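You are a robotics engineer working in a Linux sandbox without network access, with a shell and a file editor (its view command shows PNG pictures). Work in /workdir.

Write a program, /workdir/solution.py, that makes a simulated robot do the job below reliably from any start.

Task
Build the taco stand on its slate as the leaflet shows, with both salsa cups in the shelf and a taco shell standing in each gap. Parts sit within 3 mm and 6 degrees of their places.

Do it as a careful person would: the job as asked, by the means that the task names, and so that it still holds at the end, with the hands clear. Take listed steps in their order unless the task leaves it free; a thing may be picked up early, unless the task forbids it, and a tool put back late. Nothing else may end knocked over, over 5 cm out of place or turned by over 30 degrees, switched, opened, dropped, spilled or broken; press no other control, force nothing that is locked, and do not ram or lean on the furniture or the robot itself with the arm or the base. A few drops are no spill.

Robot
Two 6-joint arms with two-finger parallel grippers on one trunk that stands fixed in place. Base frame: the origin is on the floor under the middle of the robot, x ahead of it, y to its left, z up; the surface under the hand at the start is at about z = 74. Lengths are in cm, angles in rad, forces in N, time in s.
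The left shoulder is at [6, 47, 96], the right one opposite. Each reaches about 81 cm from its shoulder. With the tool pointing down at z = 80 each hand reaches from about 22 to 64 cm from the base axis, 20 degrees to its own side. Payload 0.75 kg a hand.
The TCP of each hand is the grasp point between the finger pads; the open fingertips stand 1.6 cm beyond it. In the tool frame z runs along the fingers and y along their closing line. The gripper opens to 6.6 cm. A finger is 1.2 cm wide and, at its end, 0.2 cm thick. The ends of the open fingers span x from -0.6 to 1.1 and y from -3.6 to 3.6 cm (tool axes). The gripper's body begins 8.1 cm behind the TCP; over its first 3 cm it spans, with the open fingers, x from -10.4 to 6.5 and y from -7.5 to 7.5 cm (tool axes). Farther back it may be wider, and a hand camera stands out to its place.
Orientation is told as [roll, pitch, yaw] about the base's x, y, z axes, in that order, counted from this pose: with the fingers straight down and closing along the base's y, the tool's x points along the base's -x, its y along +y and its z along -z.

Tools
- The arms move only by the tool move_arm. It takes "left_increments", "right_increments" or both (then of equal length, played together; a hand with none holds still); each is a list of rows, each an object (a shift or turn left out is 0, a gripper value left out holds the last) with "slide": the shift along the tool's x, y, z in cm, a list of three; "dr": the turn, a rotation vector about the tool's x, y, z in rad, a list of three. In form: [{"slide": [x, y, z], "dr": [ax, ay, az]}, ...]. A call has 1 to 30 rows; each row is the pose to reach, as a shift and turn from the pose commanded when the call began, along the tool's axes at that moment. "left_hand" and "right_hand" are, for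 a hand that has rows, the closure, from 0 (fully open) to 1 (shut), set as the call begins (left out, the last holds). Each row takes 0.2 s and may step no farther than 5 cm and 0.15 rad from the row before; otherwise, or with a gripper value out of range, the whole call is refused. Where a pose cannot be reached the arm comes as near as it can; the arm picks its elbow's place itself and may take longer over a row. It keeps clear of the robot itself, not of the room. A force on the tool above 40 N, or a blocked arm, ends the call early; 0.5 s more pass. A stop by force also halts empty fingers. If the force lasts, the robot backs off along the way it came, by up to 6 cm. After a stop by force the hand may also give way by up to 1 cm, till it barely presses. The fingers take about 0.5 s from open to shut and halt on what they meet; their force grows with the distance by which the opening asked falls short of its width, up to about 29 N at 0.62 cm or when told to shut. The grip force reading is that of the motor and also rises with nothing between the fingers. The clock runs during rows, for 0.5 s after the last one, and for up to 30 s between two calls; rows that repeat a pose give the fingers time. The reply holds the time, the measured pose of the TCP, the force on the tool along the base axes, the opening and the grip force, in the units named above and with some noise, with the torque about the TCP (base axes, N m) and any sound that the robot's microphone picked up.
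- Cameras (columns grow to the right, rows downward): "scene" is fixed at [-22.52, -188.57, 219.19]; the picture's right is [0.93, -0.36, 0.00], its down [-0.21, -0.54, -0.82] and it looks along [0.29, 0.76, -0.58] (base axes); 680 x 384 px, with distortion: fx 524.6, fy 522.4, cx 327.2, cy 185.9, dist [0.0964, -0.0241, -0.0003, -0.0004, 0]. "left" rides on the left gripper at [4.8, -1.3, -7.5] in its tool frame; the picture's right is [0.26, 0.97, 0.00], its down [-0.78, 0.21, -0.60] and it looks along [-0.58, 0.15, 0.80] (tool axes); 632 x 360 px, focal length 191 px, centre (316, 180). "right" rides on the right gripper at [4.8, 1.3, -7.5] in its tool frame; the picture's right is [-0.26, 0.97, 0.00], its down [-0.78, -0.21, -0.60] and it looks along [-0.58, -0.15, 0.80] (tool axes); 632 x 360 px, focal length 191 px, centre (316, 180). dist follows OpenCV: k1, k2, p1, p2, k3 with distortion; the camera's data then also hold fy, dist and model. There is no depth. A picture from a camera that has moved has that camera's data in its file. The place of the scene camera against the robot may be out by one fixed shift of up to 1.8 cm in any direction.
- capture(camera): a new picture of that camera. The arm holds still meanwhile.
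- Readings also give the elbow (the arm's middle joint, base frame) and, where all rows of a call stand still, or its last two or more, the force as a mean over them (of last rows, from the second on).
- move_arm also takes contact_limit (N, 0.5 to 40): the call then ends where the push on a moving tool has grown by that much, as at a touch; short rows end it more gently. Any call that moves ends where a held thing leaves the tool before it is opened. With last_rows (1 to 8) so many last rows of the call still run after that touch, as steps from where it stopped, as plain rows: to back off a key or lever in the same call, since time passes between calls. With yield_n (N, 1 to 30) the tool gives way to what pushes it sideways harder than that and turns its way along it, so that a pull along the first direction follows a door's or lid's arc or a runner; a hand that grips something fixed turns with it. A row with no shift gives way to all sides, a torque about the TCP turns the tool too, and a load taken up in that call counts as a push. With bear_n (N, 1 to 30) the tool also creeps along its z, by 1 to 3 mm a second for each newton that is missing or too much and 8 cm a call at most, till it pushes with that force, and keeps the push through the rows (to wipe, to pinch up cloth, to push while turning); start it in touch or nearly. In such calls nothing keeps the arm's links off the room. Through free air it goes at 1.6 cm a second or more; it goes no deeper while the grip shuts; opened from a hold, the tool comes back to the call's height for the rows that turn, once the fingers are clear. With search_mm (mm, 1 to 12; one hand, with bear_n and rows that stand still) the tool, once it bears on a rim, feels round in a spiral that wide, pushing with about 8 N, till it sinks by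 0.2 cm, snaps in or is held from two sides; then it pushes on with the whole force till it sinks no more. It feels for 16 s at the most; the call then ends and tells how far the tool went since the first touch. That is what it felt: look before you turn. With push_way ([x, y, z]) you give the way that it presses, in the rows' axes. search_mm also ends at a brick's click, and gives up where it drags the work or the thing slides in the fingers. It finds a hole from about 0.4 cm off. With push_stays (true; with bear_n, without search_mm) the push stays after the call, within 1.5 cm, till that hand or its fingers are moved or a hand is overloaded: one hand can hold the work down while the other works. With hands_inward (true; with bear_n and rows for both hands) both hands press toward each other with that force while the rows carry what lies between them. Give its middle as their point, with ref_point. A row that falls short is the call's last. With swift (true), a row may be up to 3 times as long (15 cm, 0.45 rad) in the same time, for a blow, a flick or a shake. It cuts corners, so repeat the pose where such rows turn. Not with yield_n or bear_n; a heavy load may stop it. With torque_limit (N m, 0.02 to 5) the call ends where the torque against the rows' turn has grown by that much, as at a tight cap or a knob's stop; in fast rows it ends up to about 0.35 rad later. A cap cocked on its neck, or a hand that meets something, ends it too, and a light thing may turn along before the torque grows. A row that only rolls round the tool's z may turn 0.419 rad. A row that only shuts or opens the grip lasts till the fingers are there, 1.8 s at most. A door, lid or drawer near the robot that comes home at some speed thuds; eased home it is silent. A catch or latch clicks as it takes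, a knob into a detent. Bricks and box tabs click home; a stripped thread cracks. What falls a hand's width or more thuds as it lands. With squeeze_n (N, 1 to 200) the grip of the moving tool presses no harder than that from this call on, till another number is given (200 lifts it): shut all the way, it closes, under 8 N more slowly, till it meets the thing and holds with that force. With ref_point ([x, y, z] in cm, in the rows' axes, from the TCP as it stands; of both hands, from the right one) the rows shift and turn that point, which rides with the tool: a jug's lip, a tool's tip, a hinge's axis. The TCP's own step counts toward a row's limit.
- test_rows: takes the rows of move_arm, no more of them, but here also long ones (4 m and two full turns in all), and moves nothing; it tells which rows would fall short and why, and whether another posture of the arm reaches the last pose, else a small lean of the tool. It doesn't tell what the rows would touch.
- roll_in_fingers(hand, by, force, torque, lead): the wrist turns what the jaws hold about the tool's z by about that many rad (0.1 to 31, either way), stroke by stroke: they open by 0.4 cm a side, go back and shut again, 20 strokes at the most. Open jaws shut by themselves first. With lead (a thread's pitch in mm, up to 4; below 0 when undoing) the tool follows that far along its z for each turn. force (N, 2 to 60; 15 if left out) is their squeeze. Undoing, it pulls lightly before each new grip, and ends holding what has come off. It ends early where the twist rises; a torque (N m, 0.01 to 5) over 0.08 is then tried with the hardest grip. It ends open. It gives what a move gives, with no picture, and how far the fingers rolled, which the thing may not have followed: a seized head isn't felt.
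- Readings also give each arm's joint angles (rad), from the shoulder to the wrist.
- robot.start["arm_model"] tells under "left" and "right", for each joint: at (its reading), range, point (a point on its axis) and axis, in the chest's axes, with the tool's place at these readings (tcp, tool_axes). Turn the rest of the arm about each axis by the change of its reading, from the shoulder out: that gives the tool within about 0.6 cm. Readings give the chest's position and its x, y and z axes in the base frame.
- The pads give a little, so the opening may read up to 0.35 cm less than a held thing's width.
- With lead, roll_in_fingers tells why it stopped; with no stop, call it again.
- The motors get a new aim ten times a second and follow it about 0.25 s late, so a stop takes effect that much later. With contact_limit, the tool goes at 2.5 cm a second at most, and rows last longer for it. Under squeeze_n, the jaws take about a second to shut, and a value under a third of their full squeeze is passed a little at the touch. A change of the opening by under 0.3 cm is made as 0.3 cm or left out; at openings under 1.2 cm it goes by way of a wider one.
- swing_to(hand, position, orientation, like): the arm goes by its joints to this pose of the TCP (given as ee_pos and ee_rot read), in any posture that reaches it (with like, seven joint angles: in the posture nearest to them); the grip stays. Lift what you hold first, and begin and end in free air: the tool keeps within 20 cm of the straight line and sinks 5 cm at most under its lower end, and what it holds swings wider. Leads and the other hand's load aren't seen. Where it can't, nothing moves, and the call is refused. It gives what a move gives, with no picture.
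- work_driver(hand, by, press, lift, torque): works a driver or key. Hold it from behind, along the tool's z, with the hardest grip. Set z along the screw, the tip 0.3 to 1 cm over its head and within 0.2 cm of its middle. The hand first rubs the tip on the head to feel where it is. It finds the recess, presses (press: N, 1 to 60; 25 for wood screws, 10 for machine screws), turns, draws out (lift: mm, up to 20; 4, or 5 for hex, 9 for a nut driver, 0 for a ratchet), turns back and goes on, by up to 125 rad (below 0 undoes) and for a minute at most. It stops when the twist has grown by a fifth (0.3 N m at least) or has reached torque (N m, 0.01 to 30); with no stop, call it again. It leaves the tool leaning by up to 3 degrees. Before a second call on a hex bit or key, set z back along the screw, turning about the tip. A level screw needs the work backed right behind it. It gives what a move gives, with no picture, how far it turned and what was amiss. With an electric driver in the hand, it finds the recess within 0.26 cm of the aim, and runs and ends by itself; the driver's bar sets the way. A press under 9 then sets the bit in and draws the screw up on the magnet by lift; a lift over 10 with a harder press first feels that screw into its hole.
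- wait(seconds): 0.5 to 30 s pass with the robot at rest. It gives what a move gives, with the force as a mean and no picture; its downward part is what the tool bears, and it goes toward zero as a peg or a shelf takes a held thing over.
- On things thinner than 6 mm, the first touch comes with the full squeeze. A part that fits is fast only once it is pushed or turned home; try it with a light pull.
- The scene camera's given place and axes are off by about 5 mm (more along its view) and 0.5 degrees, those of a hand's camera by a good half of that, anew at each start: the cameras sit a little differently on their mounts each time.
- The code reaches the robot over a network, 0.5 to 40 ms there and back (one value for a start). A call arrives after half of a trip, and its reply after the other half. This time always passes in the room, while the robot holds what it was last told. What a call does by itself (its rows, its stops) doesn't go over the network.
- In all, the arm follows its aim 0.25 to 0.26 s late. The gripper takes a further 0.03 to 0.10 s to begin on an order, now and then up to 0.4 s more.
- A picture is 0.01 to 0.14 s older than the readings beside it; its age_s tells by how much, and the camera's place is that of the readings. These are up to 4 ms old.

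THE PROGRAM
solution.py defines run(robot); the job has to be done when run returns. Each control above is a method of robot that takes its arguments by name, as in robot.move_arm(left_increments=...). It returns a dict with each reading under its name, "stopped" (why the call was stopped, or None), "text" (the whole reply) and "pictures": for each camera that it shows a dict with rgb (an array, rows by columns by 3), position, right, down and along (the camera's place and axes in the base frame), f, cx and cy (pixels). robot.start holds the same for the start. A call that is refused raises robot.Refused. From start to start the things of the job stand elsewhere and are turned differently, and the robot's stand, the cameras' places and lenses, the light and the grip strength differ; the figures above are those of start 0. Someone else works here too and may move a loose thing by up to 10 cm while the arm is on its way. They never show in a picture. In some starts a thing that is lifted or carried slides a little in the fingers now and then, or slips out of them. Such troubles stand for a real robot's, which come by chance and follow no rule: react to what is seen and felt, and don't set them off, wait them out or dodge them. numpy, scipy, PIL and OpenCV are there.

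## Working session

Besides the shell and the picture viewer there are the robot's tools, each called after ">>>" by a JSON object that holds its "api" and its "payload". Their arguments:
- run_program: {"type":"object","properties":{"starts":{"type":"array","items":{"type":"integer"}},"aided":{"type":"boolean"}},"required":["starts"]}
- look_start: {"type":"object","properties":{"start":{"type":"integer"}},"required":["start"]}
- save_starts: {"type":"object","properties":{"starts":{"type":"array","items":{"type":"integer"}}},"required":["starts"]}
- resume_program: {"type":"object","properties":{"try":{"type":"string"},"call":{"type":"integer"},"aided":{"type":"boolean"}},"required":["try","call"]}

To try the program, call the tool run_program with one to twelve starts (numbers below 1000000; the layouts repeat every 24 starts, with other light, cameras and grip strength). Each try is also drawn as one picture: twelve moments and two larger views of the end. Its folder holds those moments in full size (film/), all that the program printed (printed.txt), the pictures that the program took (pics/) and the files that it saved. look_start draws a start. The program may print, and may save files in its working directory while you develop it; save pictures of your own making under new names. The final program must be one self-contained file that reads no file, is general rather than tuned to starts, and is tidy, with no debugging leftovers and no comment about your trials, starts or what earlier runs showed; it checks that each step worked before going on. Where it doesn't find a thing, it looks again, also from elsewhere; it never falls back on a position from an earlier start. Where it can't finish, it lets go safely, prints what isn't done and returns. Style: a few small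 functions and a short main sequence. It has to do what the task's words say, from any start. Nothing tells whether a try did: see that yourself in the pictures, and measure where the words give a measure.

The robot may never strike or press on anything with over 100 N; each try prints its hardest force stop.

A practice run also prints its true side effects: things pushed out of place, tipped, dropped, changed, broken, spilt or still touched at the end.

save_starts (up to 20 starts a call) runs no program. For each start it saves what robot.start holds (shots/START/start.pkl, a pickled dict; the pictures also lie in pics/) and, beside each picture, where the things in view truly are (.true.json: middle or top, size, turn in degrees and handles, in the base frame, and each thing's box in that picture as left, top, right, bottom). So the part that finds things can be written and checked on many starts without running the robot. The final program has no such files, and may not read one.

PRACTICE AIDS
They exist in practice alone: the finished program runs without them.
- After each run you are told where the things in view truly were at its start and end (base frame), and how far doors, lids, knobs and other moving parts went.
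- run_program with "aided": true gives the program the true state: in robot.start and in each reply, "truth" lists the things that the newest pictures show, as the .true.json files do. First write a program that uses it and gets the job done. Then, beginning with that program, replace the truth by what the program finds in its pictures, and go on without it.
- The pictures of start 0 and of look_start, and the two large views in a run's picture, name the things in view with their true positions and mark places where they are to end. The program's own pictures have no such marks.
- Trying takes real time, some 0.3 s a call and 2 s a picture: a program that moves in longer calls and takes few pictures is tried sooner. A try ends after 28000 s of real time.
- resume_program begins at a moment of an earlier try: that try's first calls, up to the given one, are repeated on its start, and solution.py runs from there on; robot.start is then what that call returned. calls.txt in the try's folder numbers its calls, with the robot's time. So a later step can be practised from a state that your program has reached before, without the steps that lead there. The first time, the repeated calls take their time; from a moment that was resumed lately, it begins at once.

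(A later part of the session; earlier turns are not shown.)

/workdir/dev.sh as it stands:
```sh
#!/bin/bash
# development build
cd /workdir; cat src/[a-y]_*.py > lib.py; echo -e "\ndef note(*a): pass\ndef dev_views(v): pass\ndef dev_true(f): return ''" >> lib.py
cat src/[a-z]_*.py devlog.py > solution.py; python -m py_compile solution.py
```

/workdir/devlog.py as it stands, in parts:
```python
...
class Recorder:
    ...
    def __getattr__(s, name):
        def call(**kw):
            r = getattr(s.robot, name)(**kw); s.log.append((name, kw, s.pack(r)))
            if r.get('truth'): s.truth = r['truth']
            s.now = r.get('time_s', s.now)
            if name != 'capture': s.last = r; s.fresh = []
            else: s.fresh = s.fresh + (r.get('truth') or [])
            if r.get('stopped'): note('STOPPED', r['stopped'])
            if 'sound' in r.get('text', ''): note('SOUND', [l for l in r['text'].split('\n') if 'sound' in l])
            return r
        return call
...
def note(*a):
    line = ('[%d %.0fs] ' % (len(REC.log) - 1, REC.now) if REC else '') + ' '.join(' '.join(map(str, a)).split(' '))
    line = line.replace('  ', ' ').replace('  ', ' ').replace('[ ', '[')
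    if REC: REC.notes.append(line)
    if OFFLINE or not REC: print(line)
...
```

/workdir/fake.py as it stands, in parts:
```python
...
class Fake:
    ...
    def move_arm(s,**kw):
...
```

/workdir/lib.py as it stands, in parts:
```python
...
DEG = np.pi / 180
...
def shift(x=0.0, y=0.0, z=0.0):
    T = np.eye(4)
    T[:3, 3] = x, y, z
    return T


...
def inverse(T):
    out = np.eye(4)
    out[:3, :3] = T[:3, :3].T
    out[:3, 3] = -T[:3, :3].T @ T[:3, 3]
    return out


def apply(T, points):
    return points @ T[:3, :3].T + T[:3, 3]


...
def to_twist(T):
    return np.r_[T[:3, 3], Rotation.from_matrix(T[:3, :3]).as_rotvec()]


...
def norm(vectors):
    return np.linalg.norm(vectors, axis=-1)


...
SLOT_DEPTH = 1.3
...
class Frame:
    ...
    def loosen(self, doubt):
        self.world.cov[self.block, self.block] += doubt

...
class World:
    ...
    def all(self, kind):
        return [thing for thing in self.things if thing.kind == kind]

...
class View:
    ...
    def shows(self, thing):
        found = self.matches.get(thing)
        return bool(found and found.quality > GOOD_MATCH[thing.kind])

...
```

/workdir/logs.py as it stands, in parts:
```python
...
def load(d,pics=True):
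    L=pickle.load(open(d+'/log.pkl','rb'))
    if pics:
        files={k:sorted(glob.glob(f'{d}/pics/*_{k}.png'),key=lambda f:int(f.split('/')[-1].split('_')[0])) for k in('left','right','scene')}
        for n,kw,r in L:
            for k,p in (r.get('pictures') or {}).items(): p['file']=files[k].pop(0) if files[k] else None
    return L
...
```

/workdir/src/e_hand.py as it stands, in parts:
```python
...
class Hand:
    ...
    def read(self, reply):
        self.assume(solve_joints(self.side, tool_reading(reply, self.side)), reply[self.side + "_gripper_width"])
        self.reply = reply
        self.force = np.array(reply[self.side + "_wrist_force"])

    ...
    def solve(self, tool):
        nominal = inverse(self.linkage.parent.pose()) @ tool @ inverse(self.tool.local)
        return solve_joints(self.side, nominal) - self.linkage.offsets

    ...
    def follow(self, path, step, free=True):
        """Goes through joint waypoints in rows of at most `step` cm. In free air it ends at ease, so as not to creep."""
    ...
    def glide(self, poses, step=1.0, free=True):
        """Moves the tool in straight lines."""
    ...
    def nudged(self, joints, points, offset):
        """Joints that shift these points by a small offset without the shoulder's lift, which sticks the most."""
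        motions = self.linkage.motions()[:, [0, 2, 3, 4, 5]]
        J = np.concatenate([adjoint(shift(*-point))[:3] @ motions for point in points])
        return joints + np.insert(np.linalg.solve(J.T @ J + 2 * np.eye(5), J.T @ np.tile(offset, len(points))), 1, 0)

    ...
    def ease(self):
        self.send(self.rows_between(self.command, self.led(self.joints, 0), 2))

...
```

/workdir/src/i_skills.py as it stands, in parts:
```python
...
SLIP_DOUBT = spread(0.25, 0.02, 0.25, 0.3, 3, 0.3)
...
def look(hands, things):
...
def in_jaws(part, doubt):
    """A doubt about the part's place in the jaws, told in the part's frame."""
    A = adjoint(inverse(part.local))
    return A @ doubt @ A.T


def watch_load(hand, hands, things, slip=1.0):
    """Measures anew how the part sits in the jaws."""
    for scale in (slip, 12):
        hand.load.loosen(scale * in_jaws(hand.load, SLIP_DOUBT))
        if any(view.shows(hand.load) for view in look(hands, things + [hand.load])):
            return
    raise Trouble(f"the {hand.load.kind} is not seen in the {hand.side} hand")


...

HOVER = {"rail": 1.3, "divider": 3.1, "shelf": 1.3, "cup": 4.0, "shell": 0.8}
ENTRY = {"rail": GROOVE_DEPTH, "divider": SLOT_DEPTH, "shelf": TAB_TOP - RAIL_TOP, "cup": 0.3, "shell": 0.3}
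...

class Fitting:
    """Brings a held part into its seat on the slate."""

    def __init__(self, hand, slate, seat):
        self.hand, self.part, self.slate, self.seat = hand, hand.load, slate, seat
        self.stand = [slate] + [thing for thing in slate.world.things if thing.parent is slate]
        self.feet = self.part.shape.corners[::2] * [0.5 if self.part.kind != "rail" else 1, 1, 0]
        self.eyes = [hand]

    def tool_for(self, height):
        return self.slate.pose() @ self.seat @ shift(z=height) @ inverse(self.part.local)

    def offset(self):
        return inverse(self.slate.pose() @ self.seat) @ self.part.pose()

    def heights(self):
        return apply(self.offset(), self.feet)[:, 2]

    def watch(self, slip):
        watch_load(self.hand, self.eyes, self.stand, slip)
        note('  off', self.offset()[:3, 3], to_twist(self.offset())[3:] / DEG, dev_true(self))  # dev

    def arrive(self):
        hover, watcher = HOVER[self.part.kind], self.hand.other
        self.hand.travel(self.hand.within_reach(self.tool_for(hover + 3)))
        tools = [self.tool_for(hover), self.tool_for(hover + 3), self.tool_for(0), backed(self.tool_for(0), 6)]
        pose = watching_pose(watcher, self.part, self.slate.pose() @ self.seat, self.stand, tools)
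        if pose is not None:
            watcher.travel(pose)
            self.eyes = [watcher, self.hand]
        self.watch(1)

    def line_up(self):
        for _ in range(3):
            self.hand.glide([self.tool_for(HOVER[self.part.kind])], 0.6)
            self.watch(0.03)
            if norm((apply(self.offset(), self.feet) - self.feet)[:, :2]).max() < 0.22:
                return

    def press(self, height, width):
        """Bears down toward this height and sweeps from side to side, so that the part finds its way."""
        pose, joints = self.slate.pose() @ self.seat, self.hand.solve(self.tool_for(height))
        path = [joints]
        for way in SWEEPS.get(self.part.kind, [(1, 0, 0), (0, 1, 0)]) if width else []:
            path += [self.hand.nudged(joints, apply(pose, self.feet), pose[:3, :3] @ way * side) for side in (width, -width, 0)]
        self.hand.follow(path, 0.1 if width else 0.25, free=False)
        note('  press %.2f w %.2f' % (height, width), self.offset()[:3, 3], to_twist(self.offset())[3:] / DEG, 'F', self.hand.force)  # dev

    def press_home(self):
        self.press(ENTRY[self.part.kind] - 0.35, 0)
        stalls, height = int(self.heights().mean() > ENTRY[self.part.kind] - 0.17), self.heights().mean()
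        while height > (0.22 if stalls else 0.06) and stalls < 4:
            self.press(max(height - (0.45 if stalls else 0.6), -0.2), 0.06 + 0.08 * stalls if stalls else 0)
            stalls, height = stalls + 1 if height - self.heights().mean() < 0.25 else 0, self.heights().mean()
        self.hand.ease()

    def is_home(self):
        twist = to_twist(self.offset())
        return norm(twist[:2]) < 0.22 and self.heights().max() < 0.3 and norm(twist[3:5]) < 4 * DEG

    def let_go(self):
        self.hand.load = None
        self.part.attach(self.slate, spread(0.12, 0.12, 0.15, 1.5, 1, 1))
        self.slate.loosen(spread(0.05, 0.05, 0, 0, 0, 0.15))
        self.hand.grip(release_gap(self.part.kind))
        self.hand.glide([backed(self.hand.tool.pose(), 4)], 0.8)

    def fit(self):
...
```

View /workdir/runs/010_start48/film.png

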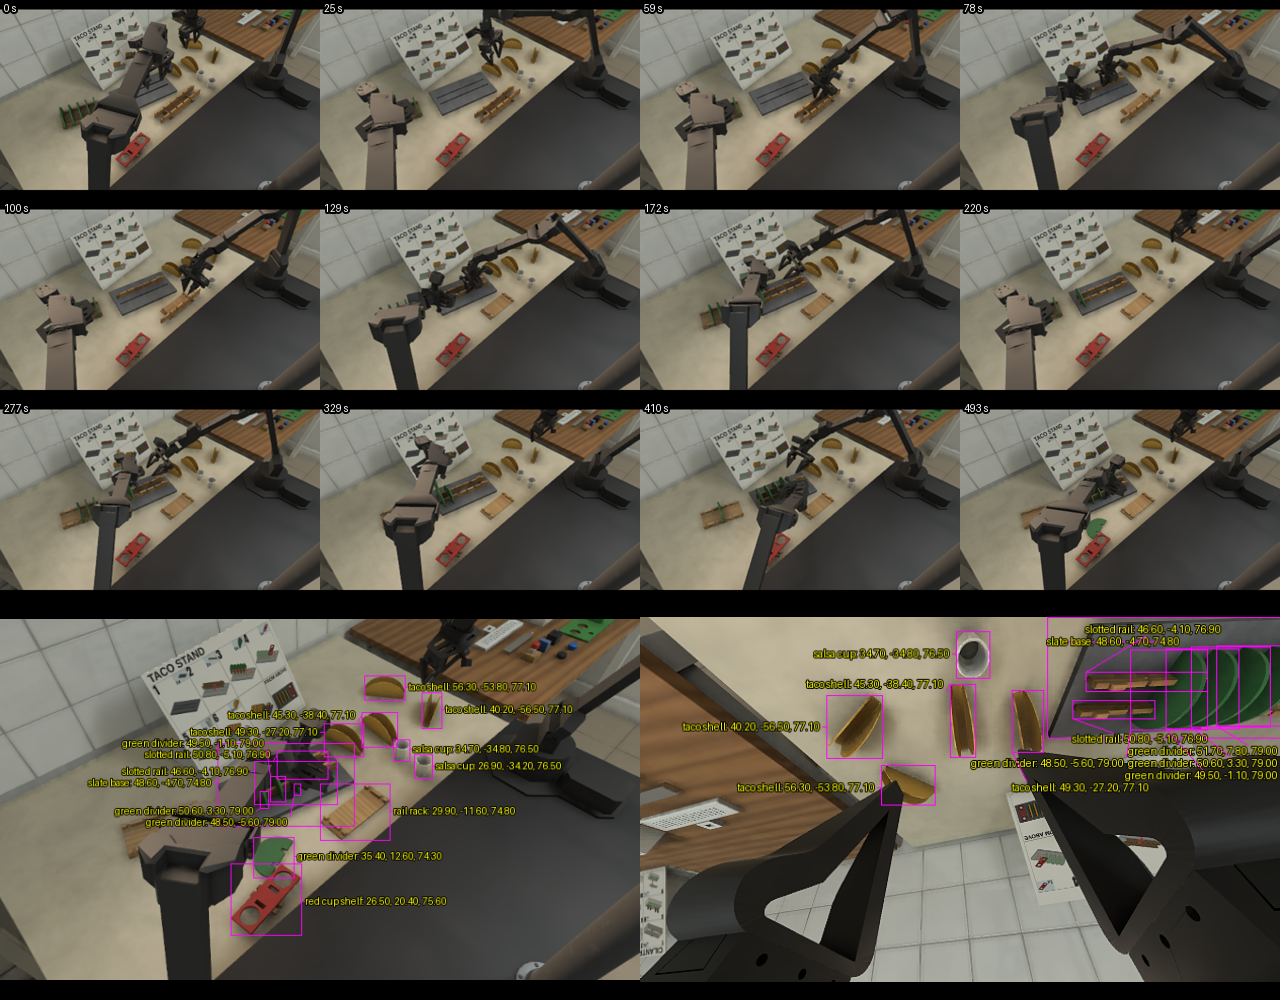

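```bash
cd /workdir && cat > solution.py <<'E'
import numpy as np, time
from scipy.spatial.transform import Rotation
def show(tag, r):
    print(tag, r['time_s'], r['right_ee_pos'], r['right_ee_rot'], r['right_wrist_force'], [l for l in r['text'].split('\n') if not l.startswith(('left','right','chest','time'))])
def run(robot):
    r = robot.move_arm(right_increments=[{}]); show('0', r)
    R = Rotation.from_euler('xyz', r['right_ee_rot']).as_matrix() @ np.diag([-1,1,-1])
    down = R.T @ [0,0,-1]
    t=time.time()
    r = robot.move_arm(right_increments=[{}]*3, bear_n=8, search_mm=5, push_way=down.tolist()); show('search', r); print(time.time()-t)
    r = robot.move_arm(right_increments=[{}]*3); show('rest', r)
    r = robot.move_arm(right_increments=[{'slide':(-down*k).tolist()} for k in (1,2,3,4,4)]); show('up', r)
E
```

```text
(no output)
```

>>> {"api": "resume_program", "payload": {"try": "010_start53", "call": 336, "aided": true}}

```text
start 53: the program ran to its end; ended at 643 s after 4 calls; force stops 0; side effects: taco divider1 is still touched; picture: runs/011_start53/film.png
truly, at the start (base frame, cm): slate base middle [44.6, -1.3, 74.8], turned -90.0 degrees; slotted rail middle [25.5, 2.2, 76.7], turned -93.0 degrees; slotted rail middle [29.7, 2.0, 76.7], turned -93.0 degrees; green divider middle [50.0, 37.5, 78.0], turned -7.0 degrees; green divider middle [49.5, 33.7, 78.0], turned -7.0 degrees; green divider middle [49.0, 29.9, 78.0], turned -7.0 degrees; green divider middle [48.5, 26.2, 78.0], turned -7.0 degrees; green divider middle [48.0, 22.4, 78.0], turned -7.0 degrees; red cup shelf middle [26.5, 28.9, 75.6], turned 3.0 degrees; salsa cup middle [47.9, -47.0, 76.5], turned 92.0 degrees; salsa cup middle [34.0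, -26.9, 76.5], turned 10.0 degrees; taco shell middle [62.0, -45.3, 77.1], turned -174.0 degrees; taco shell middle [50.3, -26.6, 77.1], turned 103.0 degrees; taco shell middle [29.6, -42.1, 77.1], turned 175.0 degrees; taco shell middle [38.4, -41.6, 77.1], turned 180.0 degrees; rail rack middle [27.6, 2.1, 74.8], turned -3.0 degrees
truly, at the end (base frame, cm): slate base middle [44.6, -1.3, 74.8], turned -90.0 degrees; slotted rail middle [42.3, -1.2, 76.9], turned -90.0 degrees; slotted rail middle [46.8, -1.2, 76.9], turned -90.0 degrees; green divider middle [44.6, 11.6, 79.0], turned 180.0 degrees; green divider middle [42.9, -6.7, 81.2], turned 180.0 degrees; green divider middle [44.6, 7.0, 79.0], turned 0.0 degrees; green divider middle [44.6, -2.2, 79.0], turned 0.0 degrees; green divider middle [44.6, 2.4, 79.0], turned 0.0 degrees; red cup shelf middle [26.5, 28.9, 75.6], turned 3.0 degrees; salsa cup middle [47.9, -47.0, 76.5], turned 92.0 degrees; salsa cup middle [34.0, -26.9, 76.5], turned 10.0 degrees; taco shell middle [62.0, -45.3, 77.1], turned -174.0 degrees; taco shell middle [50.3, -26.6, 77.1], turned 103.0 degrees; taco shell middle [29.6, -42.1, 77.1], turned 175.0 degrees; taco shell middle [38.4, -41.6, 77.1], turned 180.0 degrees; rail rack middle [27.7, 2.1, 74.8], turned -2.0 degrees
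0 623.1 [42.22, -5.45, 81.59] [-0.008, 0.876, -3.126] [-1.2, -0.5, -0.8] []
search 639.9 [41.61, -5.82, 81.48] [-0.053, 0.913, 3.095] [3.3, -7.8, 11.3] ['the right tool went since the first touch: [-0.68, -0.66, -0.14]']
36.55483627319336
rest 641.0 [41.6, -5.79, 81.49] [-0.053, 0.913, 3.095] [3.6, -6.1, 10.9] []
up 642.5 [40.42, -5.92, 82.14] [0.007, 0.871, -3.133] [2.6, 3.2, -3.3] []
```

```bash
cd /workdir && python - <<'E'
import re
s=open('src/i_skills.py').read()
a=s.index('HOVER = {"rail"'); b=s.index('class Fitting')
s=s[:a]+'''Stage = namedtuple("Stage", "level aside sweep")
HOVER = {"rail": 1.3, "divider": 3.1, "shelf": 1.3, "cup": 4.0, "shell": 0.8}
# A divider goes down a little aside, so that the rails' slots take it first, and then slides onto its notches.
STAGES = {"rail": [Stage(0.1, 0, (0, 1, 0))], "shelf": [Stage(0.1, 0, (1, 0, 0))],
          "divider": [Stage(SLOT_DEPTH + 0.22, 0.45, (0, 1, 0)), Stage(0.1, 0, (1, 0, 0))],
          "cup": [Stage(0.1, 0, (0.5, 0.5, 0))], "shell": [Stage(0.1, 0, (0, 0, 0))]}
PLAY = defaultdict(lambda: 0.45, shell=0.22, cup=0.3)


'''+s[b:]
a=s.index('    def line_up'); b=s.index('    def let_go')
s=s[:a]+'''    def line_up(self):
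        aim = np.array([STAGES[self.part.kind][0].aside, 0, HOVER[self.part.kind]])
        for _ in range(3):
            self.hand.glide([self.tool_for(*aim)], 0.6)
            self.watch(0.03)
            if norm((apply(self.offset(), self.feet) - self.feet - aim)[:, :2]).max() < 0.22:
                return

    def press(self, aim, sweep):
        """Bears down toward the aim and sweeps from side to side, so that the part finds its way."""
        pose, joints = self.slate.pose() @ self.seat, self.hand.solve(self.tool_for(*aim))
        path = [self.hand.nudged(joints, apply(pose, self.feet), pose[:3, :3] @ sweep * side) for side in (0, -1, 1, 0)]
        self.hand.follow(path if sweep.any() else [joints], 0.12 if sweep.any() else 0.25, free=False)
        note('  press', aim, 'w %.2f' % norm(sweep), self.offset()[:3, 3], to_twist(self.offset())[3:] / DEG, 'F', self.hand.force)  # dev

    def sink(self, stage):
        """Lowers the part step by step to the level of a stage, feeling about where it stalls."""
        stalls, aim, height = 0, np.array([stage.aside, 0.0]), self.heights().mean()
        while height > stage.level + 0.12 * bool(stalls) and stalls < 4:
            step = 0.45 if stalls else max(0.65, 0.3 * height)
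            self.press(np.r_[aim, max(height - step, stage.level - 0.35)], np.multiply(stage.sweep, stalls and 0.05 + 0.15 * stalls))
            stalls, height = stalls + 1 if height - self.heights().mean() < 0.25 else 0, self.heights().mean()
            if stalls:
                aim -= 0.5 * np.clip(self.offset()[:2, 3] - [stage.aside, 0], -0.3, 0.3)
        return stalls < 4

    def press_home(self):
        all(self.sink(stage) for stage in STAGES[self.part.kind])
        self.hand.ease()

    def is_home(self):
        twist = to_twist(self.offset())
        return norm(twist[:2]) < PLAY[self.part.kind] and self.heights().max() < 0.3 and norm(twist[3:5]) < 4 * DEG

'''+s[b:]
s=s.replace('''    def tool_for(self, height):
        return self.slate.pose() @ self.seat @ shift(z=height) @ inverse(self.part.local)''','''    def tool_for(self, x=0.0, y=0.0, z=0.0):
        return self.slate.pose() @ self.seat @ shift(x, y, z) @ inverse(self.part.local)''')
s=s.replace('self.tool_for(hover + 3)','self.tool_for(z=hover + 3)').replace('self.tool_for(hover)','self.tool_for(z=hover)').replace('self.tool_for(0)','self.tool_for()')
s=s.replace('''    for scale in (slip, 12):
        hand.load.loosen(scale * in_jaws(hand.load, SLIP_DOUBT))
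        if any(view.shows(hand.load) for view in look(hands, things + [hand.load])):
            return
    raise''','''    for scale in (slip, 12):
        hand.load.loosen(scale * in_jaws(hand.load, SLIP_DOUBT))
        if any(view.shows(hand.load) for view in look(hands, things + [hand.load])) or not things and len(hands) == 1:
            return
    raise''')
open('src/i_skills.py','w').write(s)
d=open('devlog.py').read()
d=d.replace("if 'sound' in r.get('text', ''): note('SOUND', [l for l in r['text'].split('\\n') if 'sound' in l])","if 'heard' in r.get('text', ''): note('SOUND', [l for l in r['text'].split('\\n') if 'heard' in l])")
open('devlog.py','w').write(d)
E
./dev.sh
```

```text
(no output)
```

>>> {"api": "run_program", "payload": {"starts": [49,50,52,53,54,55,57,58,59,60,62,63], "aided": true}}

```text
start 49: the program ran to its end; ended at 827 s after 471 calls; force stops 0; side effects: none; picture: runs/012_start49/film.png
truly, at the start (base frame, cm): slate base middle [50.6, 7.6, 74.8], turned -87.0 degrees; slotted rail middle [28.4, 3.6, 76.7], turned -93.0 degrees; slotted rail middle [32.5, 3.4, 76.7], turned -93.0 degrees; green divider middle [57.5, 44.8, 78.0], turned 3.0 degrees; green divider middle [57.7, 41.0, 78.0], turned 3.0 degrees; green divider middle [57.9, 37.2, 78.0], turned 3.0 degrees; green divider middle [58.1, 33.4, 78.0], turned 3.0 degrees; green divider middle [58.3, 29.6, 78.0], turned 3.0 degrees; red cup shelf middle [34.2, 30.7, 75.6], turned -17.0 degrees; salsa cup middle [42.7, -44.8, 76.5], turned -81.0 degrees; salsa cup middle [38.2, -29.1, 76.5], turned 167.0 degrees; taco shell middle [69.9, -15.7, 77.1], turned 48.0 degrees; taco shell middle [34.8, -17.9, 77.1], turned 91.0 degrees; taco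 shell middle [50.5, -22.0, 77.1], turned 177.0 degrees; taco shell middle [66.8, -39.6, 77.1], turned 174.0 degrees; rail rack middle [30.5, 3.5, 74.8], turned -3.0 degrees
truly, at the end (base frame, cm): slate base middle [50.6, 7.6, 74.8], turned -87.0 degrees; slotted rail middle [48.4, 7.5, 76.9], turned -87.0 degrees; slotted rail middle [52.8, 7.7, 76.9], turned -87.0 degrees; green divider middle [50.0, 20.5, 79.0], turned 3.0 degrees; green divider middle [50.2, 15.9, 79.0], turned -177.0 degrees; green divider middle [50.4, 11.3, 79.0], turned 3.0 degrees; green divider middle [50.9, 2.1, 79.0], turned 2.0 degrees; green divider middle [50.7, 6.7, 79.0], turned 3.0 degrees; red cup shelf middle [51.1, -3.2, 78.6], turned 93.0 degrees; salsa cup middle [56.3, -3.0, 78.1], turned -141.0 degrees; salsa cup middle [45.7, -3.5, 78.1], turned 175.0 degrees; taco shell middle [69.9, -15.7, 77.1], turned 48.0 degrees; taco shell middle [34.8, -17.9, 77.1], turned 91.0 degrees; taco shell middle [50.3, 17.9, 81.3], turned -88.0 degrees; taco shell middle [66.8, -39.6, 77.1], turned 174.0 degrees; shelf rest middle [34.2, 30.7, 74.6], turned -107.0 degrees
<run_path>.Trouble: the shell does not sit right
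calls 472 wall 1335 sim 827 done 11

start 50: the program ran to its end; ended at 617 s after 353 calls; force stops 0; side effects: taco divider0 is still touched; picture: runs/012_start50/film.png
truly, at the start (base frame, cm): slate base middle [53.9, -8.0, 74.8], turned -79.0 degrees; slotted rail middle [31.8, -8.7, 76.7], turned -98.0 degrees; slotted rail middle [36.0, -9.3, 76.7], turned -98.0 degrees; green divider middle [60.6, 29.1, 78.0], turned 4.0 degrees; green divider middle [60.8, 25.3, 78.0], turned 4.0 degrees; green divider middle [61.0, 21.5, 78.0], turned 4.0 degrees; green divider middle [61.3, 17.7, 78.0], turned 4.0 degrees; green divider middle [61.5, 13.9, 78.0], turned 4.0 degrees; red cup shelf middle [34.6, 15.8, 75.6], turned 27.0 degrees; salsa cup middle [31.2, -30.7, 76.5], turned -108.0 degrees; salsa cup middle [43.3, -34.9, 76.5], turned 102.0 degrees; taco shell middle [32.8, -47.0, 77.1], turned -163.0 degrees; taco shell middle [61.6, -32.8, 77.1], turned -74.0 degrees; taco shell middle [46.0, -47.8, 77.1], turned 80.0 degrees; taco shell middle [63.4, -58.4, 77.1], turned -147.0 degrees; rail rack middle [33.9, -9.0, 74.8], turned -8.0 degrees
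truly, at the end (base frame, cm): slate base middle [53.9, -8.0, 74.8], turned -79.0 degrees; slotted rail middle [56.1, -7.5, 76.9], turned -79.0 degrees; slotted rail middle [51.8, -8.3, 76.9], turned -79.0 degrees; green divider middle [54.5, -8.5, 81.6], turned -168.0 degrees; green divider middle [53.3, -4.3, 79.0], turned -169.0 degrees; green divider middle [52.4, 0.2, 79.0], turned -169.0 degrees; green divider middle [51.5, 4.7, 79.0], turned 11.0 degrees; green divider middle [61.5, 13.5, 78.0], turned 3.0 degrees; red cup shelf middle [34.6, 15.8, 75.6], turned 27.0 degrees; salsa cup middle [31.2, -30.7, 76.5], turned -108.0 degrees; salsa cup middle [43.3, -34.9, 76.5], turned 102.0 degrees; taco shell middle [32.8, -47.0, 77.1], turned -163.0 degrees; taco shell middle [61.6, -32.8, 77.1], turned -74.0 degrees; taco shell middle [46.0, -47.8, 77.1], turned 80.0 degrees; taco shell middle [63.4, -58.4, 77.1], turned -147.0 degrees; rail rack middle [33.8, -9.0, 74.8], turned -8.0 degrees
<run_path>.Trouble: the divider does not go in
calls 354 wall 973 sim 617 done 5

start 52: the program ran to its end; ended at 1050 s after 652 calls; force stops 0; side effects: none; picture: runs/012_start52/film.png
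truly, at the start (base frame, cm): slate base middle [50.5, -4.0, 74.8], turned -91.0 degrees; slotted rail middle [28.5, 1.1, 76.7], turned -111.0 degrees; slotted rail middle [32.4, -0.4, 76.7], turned -111.0 degrees; green divider middle [51.9, 32.0, 78.0], turned 21.0 degrees; green divider middle [53.3, 28.5, 78.0], turned 21.0 degrees; green divider middle [54.7, 24.9, 78.0], turned 21.0 degrees; green divider middle [56.0, 21.4, 78.0], turned 21.0 degrees; green divider middle [57.4, 17.9, 78.0], turned 21.0 degrees; red cup shelf middle [40.1, 30.0, 75.6], turned -11.0 degrees; salsa cup middle [39.2, -37.0, 76.5], turned 82.0 degrees; salsa cup middle [28.9, -26.7, 76.5], turned -46.0 degrees; taco shell middle [45.7, -24.6, 77.1], turned 87.0 degrees; taco shell middle [68.1, -32.1, 77.1], turned -112.0 degrees; taco shell middle [37.7, -56.6, 77.1], turned -156.0 degrees; taco shell middle [55.1, -44.8, 77.1], turned 125.0 degrees; rail rack middle [30.4, 0.4, 74.8], turned -21.0 degrees
truly, at the end (base frame, cm): slate base middle [50.5, -4.0, 74.8], turned -91.0 degrees; slotted rail middle [52.7, -3.9, 76.9], turned -91.0 degrees; slotted rail middle [48.3, -3.9, 76.9], turned -91.0 degrees; green divider middle [50.7, 8.9, 79.0], turned 179.0 degrees; green divider middle [50.6, 4.3, 79.0], turned -1.0 degrees; green divider middle [50.6, -0.3, 79.0], turned -1.0 degrees; green divider middle [50.5, -4.9, 79.0], turned 179.0 degrees; green divider middle [50.4, -9.5, 79.0], turned 179.0 degrees; red cup shelf middle [50.4, -14.7, 78.6], turned -91.0 degrees; salsa cup middle [45.1, -14.8, 78.1], turned -44.0 degrees; salsa cup middle [55.8, -14.9, 78.1], turned -166.0 degrees; taco shell middle [45.7, -24.6, 77.1], turned 87.0 degrees; taco shell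 middle [50.8, 2.2, 81.3], turned -91.0 degrees; taco shell middle [50.8, 6.5, 81.3], turned 89.0 degrees; taco shell middle [50.7, -2.5, 81.3], turned 89.0 degrees; divider rack middle [54.7, 24.9, 74.8], turned -69.0 degrees
<run_path>.Trouble: the shell does not sit right
calls 653 wall 1627 sim 1050 done 13

start 53: the program ran to its end; ended at 835 s after 499 calls; force stops 0; side effects: taco shell3 is still touched; picture: runs/012_start53/film.png
truly, at the start (base frame, cm): slate base middle [44.6, -1.3, 74.8], turned -90.0 degrees; slotted rail middle [25.5, 2.2, 76.7], turned -93.0 degrees; slotted rail middle [29.7, 2.0, 76.7], turned -93.0 degrees; green divider middle [50.0, 37.5, 78.0], turned -7.0 degrees; green divider middle [49.5, 33.7, 78.0], turned -7.0 degrees; green divider middle [49.0, 29.9, 78.0], turned -7.0 degrees; green divider middle [48.5, 26.2, 78.0], turned -7.0 degrees; green divider middle [48.0, 22.4, 78.0], turned -7.0 degrees; red cup shelf middle [26.5, 28.9, 75.6], turned 3.0 degrees; salsa cup middle [47.9, -47.0, 76.5], turned 92.0 degrees; salsa cup middle [34.0, -26.9, 76.5], turned 10.0 degrees; taco shell middle [62.0, -45.3, 77.1], turned -174.0 degrees; taco shell middle [50.3, -26.6, 77.1], turned 103.0 degrees; taco shell middle [29.6, -42.1, 77.1], turned 175.0 degrees; taco shell middle [38.4, -41.6, 77.1], turned 180.0 degrees; rail rack middle [27.6, 2.1, 74.8], turned -3.0 degrees
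truly, at the end (base frame, cm): slate base middle [44.6, -1.3, 74.8], turned -90.0 degrees; slotted rail middle [42.5, -1.2, 76.9], turned -90.0 degrees; slotted rail middle [46.9, -1.2, 76.9], turned -90.0 degrees; green divider middle [44.7, 11.6, 79.0], turned 180.0 degrees; green divider middle [44.7, 7.0, 79.0], turned 180.0 degrees; green divider middle [44.6, -6.8, 79.0], turned 180.0 degrees; green divider middle [44.7, -2.1, 79.0], turned 0.0 degrees; green divider middle [44.7, 2.5, 79.0], turned 0.0 degrees; red cup shelf middle [44.8, -12.0, 78.6], turned 90.0 degrees; salsa cup middle [50.2, -12.0, 78.1], turned 54.0 degrees; salsa cup middle [39.6, -12.0, 78.1], turned -167.0 degrees; taco shell middle [62.0, -45.3, 77.1], turned -174.0 degrees; taco shell middle [50.3, -26.6, 77.1], turned 103.0 degrees; taco shell middle [29.6, -42.1, 77.1], turned 175.0 degrees; taco shell middle [44.9, 9.3, 81.4], turned 89.0 degrees; rail rack middle [27.8, 2.1, 74.8], turned -2.0 degrees
<run_path>.Trouble: the shell does not go in
calls 500 wall 1346 sim 835 done 10

start 54: the program ran to its end; ended at 1012 s after 634 calls; force stops 0; side effects: none; picture: runs/012_start54/film.png
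truly, at the start (base frame, cm): slate base middle [50.2, 1.1, 74.8], turned -104.0 degrees; slotted rail middle [28.4, 3.9, 76.7], turned -75.0 degrees; slotted rail middle [32.5, 5.0, 76.7], turned -75.0 degrees; green divider middle [53.1, 39.5, 78.0], turned 14.0 degrees; green divider middle [54.1, 35.8, 78.0], turned 14.0 degrees; green divider middle [55.0, 32.1, 78.0], turned 14.0 degrees; green divider middle [56.0, 28.5, 78.0], turned 14.0 degrees; green divider middle [56.9, 24.8, 78.0], turned 14.0 degrees; red cup shelf middle [28.3, 29.7, 75.6], turned -37.0 degrees; salsa cup middle [27.1, -37.9, 76.5], turned 111.0 degrees; salsa cup middle [28.4, -27.4, 76.5], turned 174.0 degrees; taco shell middle [51.6, -21.2, 77.1], turned -85.0 degrees; taco shell middle [50.8, -29.9, 77.1], turned -105.0 degrees; taco shell middle [68.6, -37.4, 77.1], turned 180.0 degrees; taco shell middle [50.1, -41.5, 77.1], turned -120.0 degrees; shelf rest middle [28.3, 29.7, 74.6], turned -127.0 degrees
truly, at the end (base frame, cm): slate base middle [50.2, 1.1, 74.8], turned -104.0 degrees; slotted rail middle [52.4, 0.6, 76.9], turned -104.0 degrees; slotted rail middle [48.1, 1.7, 76.9], turned -104.0 degrees; green divider middle [48.9, -4.3, 79.0], turned -14.0 degrees; green divider middle [50.0, 0.2, 79.0], turned -14.0 degrees; green divider middle [51.2, 4.6, 79.0], turned -14.0 degrees; red cup shelf middle [47.6, -9.4, 78.6], turned 76.0 degrees; salsa cup middle [42.6, -8.2, 78.1], turned -131.0 degrees; salsa cup middle [52.9, -10.7, 78.1], turned -52.0 degrees; taco shell middle [51.6, -21.2, 77.1], turned -85.0 degrees; taco shell middle [53.0, 11.2, 81.3], turned 76.0 degrees; taco shell middle [50.8, 2.5, 81.3], turned -104.0 degrees; taco shell middle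 [51.7, 6.9, 81.3], turned 75.0 degrees; leaflet middle [79.4, 0.1, 87.3], turned -91.0 degrees; rail rack middle [30.9, 4.6, 74.8], turned 16.0 degrees; shelf rest middle [28.3, 29.7, 74.6], turned -128.0 degrees
IndexError: list index out of range
calls 635 wall 1588 sim 1012 done 13

start 55: the program ran to its end; ended at 783 s after 476 calls; force stops 0; side effects: none; picture: runs/012_start55/film.png
truly, at the start (base frame, cm): slate base middle [50.1, -3.0, 74.8], turned -89.0 degrees; slotted rail middle [28.2, -9.0, 76.7], turned -87.0 degrees; slotted rail middle [32.4, -8.8, 76.7], turned -87.0 degrees; green divider middle [46.7, 32.8, 78.0], turned 0.0 degrees; green divider middle [46.7, 29.0, 78.0], turned 0.0 degrees; green divider middle [46.7, 25.2, 78.0], turned 0.0 degrees; green divider middle [46.7, 21.4, 78.0], turned 0.0 degrees; green divider middle [46.7, 17.6, 78.0], turned 0.0 degrees; red cup shelf middle [26.9, 21.4, 75.6], turned -24.0 degrees; salsa cup middle [29.0, -30.6, 76.5], turned 131.0 degrees; salsa cup middle [29.1, -39.2, 76.5], turned -92.0 degrees; taco shell middle [46.0, -24.5, 77.1], turned -83.0 degrees; taco shell middle [63.4, -33.5, 77.1], turned 162.0 degrees; taco shell middle [65.2, -54.1, 77.1], turned -83.0 degrees; taco shell middle [46.3, -37.0, 77.1], turned -60.0 degrees; rail rack middle [30.3, -8.9, 74.8], turned 3.0 degrees
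truly, at the end (base frame, cm): slate base middle [50.1, -3.0, 74.8], turned -89.0 degrees; slotted rail middle [47.9, -3.0, 76.9], turned -89.0 degrees; slotted rail middle [52.3, -3.0, 76.9], turned -89.0 degrees; green divider middle [50.1, -8.5, 79.0], turned -179.0 degrees; green divider middle [50.1, -3.9, 79.0], turned -179.0 degrees; green divider middle [49.8, 9.8, 79.0], turned 1.0 degrees; green divider middle [50.0, 0.7, 79.0], turned 1.0 degrees; green divider middle [49.9, 5.3, 79.0], turned 1.0 degrees; red cup shelf middle [50.2, -13.8, 78.6], turned -90.0 degrees; salsa cup middle [55.5, -13.8, 78.1], turned 28.0 degrees; salsa cup middle [44.9, -13.9, 78.1], turned -14.0 degrees; taco shell middle [46.0, -24.5, 77.1], turned -83.0 degrees; taco shell middle [63.4, -33.5, 77.1], turned 162.0 degrees; taco shell middle [65.2, -54.1, 77.1], turned -83.0 degrees; taco shell middle [46.3, -37.0, 77.1], turned -60.0 degrees; rail rack middle [30.3, -8.9, 74.8], turned 2.0 degrees
<run_path>.Trouble: the cup does not sit right
calls 477 wall 1291 sim 783 done 10

start 57: the program ran to its end; ended at 1066 s after 629 calls; force stops 0; side effects: none; picture: runs/012_start57/film.png
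truly, at the start (base frame, cm): slate base middle [55.1, -4.6, 74.8], turned -95.0 degrees; slotted rail middle [33.7, -0.7, 76.7], turned -68.0 degrees; slotted rail middle [37.6, 0.9, 76.7], turned -68.0 degrees; green divider middle [54.6, 36.5, 78.0], turned 28.0 degrees; green divider middle [56.4, 33.2, 78.0], turned 28.0 degrees; green divider middle [58.2, 29.8, 78.0], turned 28.0 degrees; green divider middle [60.0, 26.5, 78.0], turned 28.0 degrees; green divider middle [61.8, 23.1, 78.0], turned 28.0 degrees; red cup shelf middle [41.9, 28.5, 75.6], turned 18.0 degrees; salsa cup middle [30.5, -29.4, 76.5], turned -156.0 degrees; salsa cup middle [52.5, -43.1, 76.5], turned -91.0 degrees; taco shell middle [46.0, -27.0, 77.1], turned -96.0 degrees; taco shell middle [57.5, -33.9, 77.1], turned -85.0 degrees; taco shell middle [40.7, -44.0, 77.1], turned 33.0 degrees; taco shell middle [63.8, -48.0, 77.1], turned 9.0 degrees; rail rack middle [35.6, 0.1, 74.8], turned 22.0 degrees
truly, at the end (base frame, cm): slate base middle [55.1, -4.6, 74.8], turned -95.0 degrees; slotted rail middle [57.3, -4.8, 76.9], turned -95.0 degrees; slotted rail middle [53.0, -4.3, 76.9], turned -95.0 degrees; green divider middle [55.0, -5.5, 79.0], turned 175.0 degrees; green divider middle [55.5, -1.0, 79.0], turned -5.0 degrees; green divider middle [55.9, 3.6, 79.0], turned -5.0 degrees; green divider middle [56.3, 8.2, 79.0], turned -5.0 degrees; green divider middle [54.6, -10.1, 79.0], turned 175.0 degrees; red cup shelf middle [54.1, -15.3, 78.6], turned 84.0 degrees; salsa cup middle [48.8, -14.8, 78.1], turned 88.0 degrees; salsa cup middle [59.4, -15.9, 78.1], turned -109.0 degrees; taco shell middle [55.7, 1.2, 81.3], turned -95.0 degrees; taco shell middle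 [54.9, -7.6, 81.3], turned -96.0 degrees; taco shell middle [56.1, 5.6, 81.3], turned 84.0 degrees; taco shell middle [55.3, -3.0, 81.3], turned 84.0 degrees; rail rack middle [35.6, 0.1, 74.8], turned 22.0 degrees
calls 630 wall 1654 sim 1066 done 14

start 58: the program ran to its end; ended at 177 s after 117 calls; force stops 0; side effects: taco rail0 is still touched; picture: runs/012_start58/film.png
truly, at the start (base frame, cm): slate base middle [47.0, 4.0, 74.8], turned -87.0 degrees; slotted rail middle [27.0, 2.5, 76.7], turned -104.0 degrees; slotted rail middle [31.1, 1.5, 76.7], turned -104.0 degrees; green divider middle [47.7, 45.3, 78.0], turned 9.0 degrees; green divider middle [48.3, 41.5, 78.0], turned 9.0 degrees; green divider middle [48.8, 37.8, 78.0], turned 9.0 degrees; green divider middle [49.4, 34.0, 78.0], turned 9.0 degrees; green divider middle [50.0, 30.3, 78.0], turned 9.0 degrees; red cup shelf middle [37.3, 30.9, 75.6], turned 5.0 degrees; salsa cup middle [38.8, -38.7, 76.5], turned -51.0 degrees; salsa cup middle [36.2, -29.2, 76.5], turned 109.0 degrees; taco shell middle [40.0, -17.4, 77.1], turned -102.0 degrees; taco shell middle [55.6, -23.6, 77.1], turned -95.0 degrees; taco shell middle [46.9, -30.0, 77.1], turned -90.0 degrees; taco shell middle [61.2, -35.0, 77.1], turned -46.0 degrees; rail rack middle [29.1, 2.0, 74.8], turned -14.0 degrees
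truly, at the end (base frame, cm): slate base middle [47.0, 4.0, 74.8], turned -87.0 degrees; slotted rail middle [44.8, 3.8, 76.9], turned -87.0 degrees; slotted rail middle [49.2, 4.0, 76.9], turned -87.0 degrees; green divider middle [47.7, 45.3, 78.0], turned 9.0 degrees; green divider middle [48.3, 41.5, 78.0], turned 9.0 degrees; green divider middle [48.8, 37.8, 78.0], turned 9.0 degrees; green divider middle [49.4, 34.0, 78.0], turned 9.0 degrees; green divider middle [50.0, 30.3, 78.0], turned 9.0 degrees; red cup shelf middle [37.3, 30.9, 75.6], turned 5.0 degrees; salsa cup middle [38.8, -38.7, 76.5], turned -51.0 degrees; salsa cup middle [36.2, -29.2, 76.5], turned 109.0 degrees; taco shell middle [40.0, -17.4, 77.1], turned -102.0 degrees; taco shell middle [55.6, -23.6, 77.1], turned -95.0 degrees; taco shell middle [46.9, -30.0, 77.1], turned -90.0 degrees; taco shell middle [61.2, -35.0, 77.1], turned -46.0 degrees; rail rack middle [29.3, 1.9, 74.8], turned -14.0 degrees
<run_path>.Trouble: the rail does not go in
calls 118 wall 294 sim 177 done 1

start 59: the program ran to its end; ended at 724 s after 411 calls; force stops 0; side effects: none; picture: runs/012_start59/film.png
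truly, at the start (base frame, cm): slate base middle [52.5, 1.0, 74.8], turned -90.0 degrees; slotted rail middle [30.1, -1.3, 76.7], turned -97.0 degrees; slotted rail middle [34.3, -1.8, 76.7], turned -97.0 degrees; green divider middle [52.5, 36.8, 78.0], turned 5.0 degrees; green divider middle [52.8, 33.0, 78.0], turned 5.0 degrees; green divider middle [53.1, 29.2, 78.0], turned 5.0 degrees; green divider middle [53.4, 25.4, 78.0], turned 5.0 degrees; green divider middle [53.8, 21.6, 78.0], turned 5.0 degrees; red cup shelf middle [38.2, 24.0, 75.6], turned 6.0 degrees; salsa cup middle [45.9, -46.5, 76.5], turned -31.0 degrees; salsa cup middle [45.2, -34.0, 76.5], turned 7.0 degrees; taco shell middle [44.1, -22.5, 77.1], turned -96.0 degrees; taco shell middle [63.0, -28.1, 77.1], turned -93.0 degrees; taco shell middle [34.6, -34.6, 77.1], turned 10.0 degrees; taco shell middle [56.2, -48.8, 77.1], turned -162.0 degrees; rail rack middle [32.2, -1.6, 74.8], turned -7.0 degrees
truly, at the end (base frame, cm): slate base middle [52.5, 1.0, 74.8], turned -90.0 degrees; slotted rail middle [50.4, 1.1, 76.9], turned -90.0 degrees; slotted rail middle [54.7, 1.0, 76.9], turned -91.0 degrees; green divider middle [52.6, 13.9, 79.0], turned 180.0 degrees; green divider middle [52.5, -4.5, 79.0], turned 180.0 degrees; green divider middle [52.5, 0.1, 79.0], turned 0.0 degrees; green divider middle [52.6, 4.7, 79.0], turned 0.0 degrees; green divider middle [52.6, 9.3, 79.0], turned 0.0 degrees; red cup shelf middle [52.4, -9.8, 78.6], turned -91.0 degrees; salsa cup middle [45.9, -46.5, 76.5], turned -31.0 degrees; salsa cup middle [57.6, -9.9, 78.1], turned -69.0 degrees; taco shell middle [44.1, -22.5, 77.1], turned -96.0 degrees; taco shell middle [63.0, -28.1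, 77.1], turned -93.0 degrees; taco shell middle [34.6, -34.6, 77.1], turned 10.0 degrees; taco shell middle [56.2, -48.8, 77.1], turned -162.0 degrees; leaflet middle [79.4, -3.0, 87.3], turned -87.0 degrees
<run_path>.Trouble: the cup does not sit right
calls 412 wall 1215 sim 724 done 9

start 60: the program ran to its end; ended at 146 s after 89 calls; force stops 0; side effects: none; picture: runs/012_start60/film.png
truly, at the start (base frame, cm): slate base middle [54.0, -7.9, 74.8], turned -84.0 degrees; slotted rail middle [29.6, -2.7, 76.7], turned -82.0 degrees; slotted rail middle [33.8, -2.1, 76.7], turned -82.0 degrees; green divider middle [58.2, 29.1, 78.0], turned 7.0 degrees; green divider middle [58.7, 25.3, 78.0], turned 7.0 degrees; green divider middle [59.1, 21.5, 78.0], turned 7.0 degrees; green divider middle [59.6, 17.8, 78.0], turned 7.0 degrees; green divider middle [60.1, 14.0, 78.0], turned 7.0 degrees; red cup shelf middle [45.9, 21.1, 75.6], turned -7.0 degrees; salsa cup middle [36.0, -26.6, 76.5], turned -125.0 degrees; salsa cup middle [39.7, -35.5, 76.5], turned 99.0 degrees; taco shell middle [51.4, -30.3, 77.1], turned -80.0 degrees; taco shell middle [51.6, -38.4, 77.1], turned -79.0 degrees; taco shell middle [59.3, -51.9, 77.1], turned -164.0 degrees; taco shell middle [36.9, -53.0, 77.1], turned -88.0 degrees; rail rack middle [31.7, -2.4, 74.8], turned 8.0 degrees
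truly, at the end (base frame, cm): slate base middle [54.0, -7.9, 74.8], turned -84.0 degrees; slotted rail middle [29.7, -2.7, 76.7], turned -81.0 degrees; slotted rail middle [56.3, -7.7, 76.9], turned -84.0 degrees; green divider middle [58.2, 29.1, 78.0], turned 7.0 degrees; green divider middle [58.7, 25.3, 78.0], turned 7.0 degrees; green divider middle [59.1, 21.5, 78.0], turned 7.0 degrees; green divider middle [59.6, 17.8, 78.0], turned 7.0 degrees; green divider middle [60.1, 14.0, 78.0], turned 7.0 degrees; red cup shelf middle [45.9, 21.1, 75.6], turned -7.0 degrees; salsa cup middle [36.0, -26.6, 76.5], turned -125.0 degrees; salsa cup middle [39.7, -35.5, 76.5], turned 99.0 degrees; taco shell middle [51.4, -30.3, 77.1], turned -80.0 degrees; taco shell middle [51.6, -38.4, 77.1], turned -79.0 degrees; taco shell middle [59.3, -51.9, 77.1], turned -164.0 degrees; taco shell middle [36.9, -53.0, 77.1], turned -88.0 degrees; leaflet middle [77.7, -16.3, 87.3], turned -92.0 degrees
<run_path>.Trouble: the rail does not sit right
calls 90 wall 249 sim 146 done 1

start 62: the program ran to its end; ended at 668 s after 395 calls; force stops 0; side effects: none; picture: runs/012_start62/film.png
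truly, at the start (base frame, cm): slate base middle [50.4, -8.7, 74.8], turned -94.0 degrees; slotted rail middle [28.2, -11.2, 76.7], turned -79.0 degrees; slotted rail middle [32.3, -10.4, 76.7], turned -79.0 degrees; green divider middle [47.3, 30.7, 78.0], turned 5.0 degrees; green divider middle [47.6, 26.9, 78.0], turned 5.0 degrees; green divider middle [47.9, 23.1, 78.0], turned 5.0 degrees; green divider middle [48.2, 19.3, 78.0], turned 5.0 degrees; green divider middle [48.5, 15.6, 78.0], turned 5.0 degrees; red cup shelf middle [26.9, 17.8, 75.6], turned -13.0 degrees; salsa cup middle [24.9, -50.6, 76.5], turned -136.0 degrees; salsa cup middle [24.1, -34.7, 76.5], turned 154.0 degrees; taco shell middle [53.9, -36.0, 77.1], turned -91.0 degrees; taco shell middle [39.0, -38.5, 77.1], turned 83.0 degrees; taco shell middle [49.2, -56.1, 77.1], turned 12.0 degrees; taco shell middle [37.3, -52.5, 77.1], turned 56.0 degrees; shelf rest middle [26.9, 17.8, 74.6], turned -103.0 degrees
truly, at the end (base frame, cm): slate base middle [50.4, -8.7, 74.8], turned -94.0 degrees; slotted rail middle [48.2, -8.5, 76.9], turned -94.0 degrees; slotted rail middle [52.6, -8.8, 76.9], turned -94.0 degrees; green divider middle [50.0, -14.2, 79.0], turned 176.0 degrees; green divider middle [50.3, -9.7, 79.0], turned 175.0 degrees; green divider middle [50.7, -5.1, 79.0], turned 175.0 degrees; green divider middle [51.0, -0.5, 79.0], turned -5.0 degrees; green divider middle [51.4, 4.1, 79.0], turned -5.0 degrees; red cup shelf middle [49.6, -19.4, 78.6], turned -94.0 degrees; salsa cup middle [24.9, -50.6, 76.5], turned -136.0 degrees; salsa cup middle [24.1, -34.7, 76.5], turned 154.0 degrees; taco shell middle [53.9, -36.0, 77.1], turned -91.0 degrees; taco shell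 middle [39.0, -38.5, 77.1], turned 83.0 degrees; taco shell middle [49.2, -56.1, 77.1], turned 12.0 degrees; taco shell middle [37.3, -52.5, 77.1], turned 56.0 degrees; rail rack middle [30.6, -10.7, 74.8], turned 12.0 degrees
<run_path>.Trouble: the cup is not where it was
calls 396 wall 965 sim 668 done 8

start 63: the program ran to its end; ended at 702 s after 415 calls; force stops 0; side effects: none; picture: runs/012_start63/film.png
truly, at the start (base frame, cm): slate base middle [44.9, -2.3, 74.8], turned -91.0 degrees; slotted rail middle [23.9, -0.9, 76.7], turned -96.0 degrees; slotted rail middle [28.1, -1.3, 76.7], turned -96.0 degrees; green divider middle [49.0, 34.2, 78.0], turned -6.0 degrees; green divider middle [48.6, 30.4, 78.0], turned -6.0 degrees; green divider middle [48.2, 26.6, 78.0], turned -6.0 degrees; green divider middle [47.8, 22.9, 78.0], turned -6.0 degrees; green divider middle [47.4, 19.1, 78.0], turned -6.0 degrees; red cup shelf middle [32.8, 25.6, 75.6], turned 20.0 degrees; salsa cup middle [35.8, -31.3, 76.5], turned 65.0 degrees; salsa cup middle [27.0, -39.2, 76.5], turned -118.0 degrees; taco shell middle [45.1, -24.3, 77.1], turned -98.0 degrees; taco shell middle [49.3, -35.6, 77.1], turned -107.0 degrees; taco shell middle [26.7, -23.7, 77.1], turned 152.0 degrees; taco shell middle [60.3, -50.9, 77.1], turned -111.0 degrees; shelf rest middle [32.8, 25.6, 74.6], turned -70.0 degrees
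truly, at the end (base frame, cm): slate base middle [44.9, -2.3, 74.8], turned -91.0 degrees; slotted rail middle [42.7, -2.2, 76.9], turned -91.0 degrees; slotted rail middle [47.1, -2.3, 76.9], turned -91.0 degrees; green divider middle [44.8, -7.8, 79.0], turned 179.0 degrees; green divider middle [45.0, 1.4, 79.0], turned 179.0 degrees; green divider middle [45.1, 6.0, 79.0], turned 179.0 degrees; green divider middle [44.9, -3.2, 79.0], turned -1.0 degrees; green divider middle [45.2, 10.6, 79.0], turned 179.0 degrees; red cup shelf middle [44.7, -13.0, 78.6], turned -92.0 degrees; salsa cup middle [50.0, -13.3, 78.1], turned -149.0 degrees; salsa cup middle [35.3, -38.3, 76.5], turned -117.0 degrees; taco shell middle [45.1, -24.3, 77.1], turned -98.0 degrees; taco shell middle [49.3, -35.6, 77.1], turned -107.0 degrees; taco shell middle [26.7, -23.7, 77.1], turned 152.0 degrees; taco shell middle [60.3, -50.9, 77.1], turned -111.0 degrees; shelf rest middle [32.6, 25.5, 74.6], turned -70.0 degrees
<run_path>.Trouble: the cup is not where it was
calls 416 wall 1076 sim 702 done 9
```

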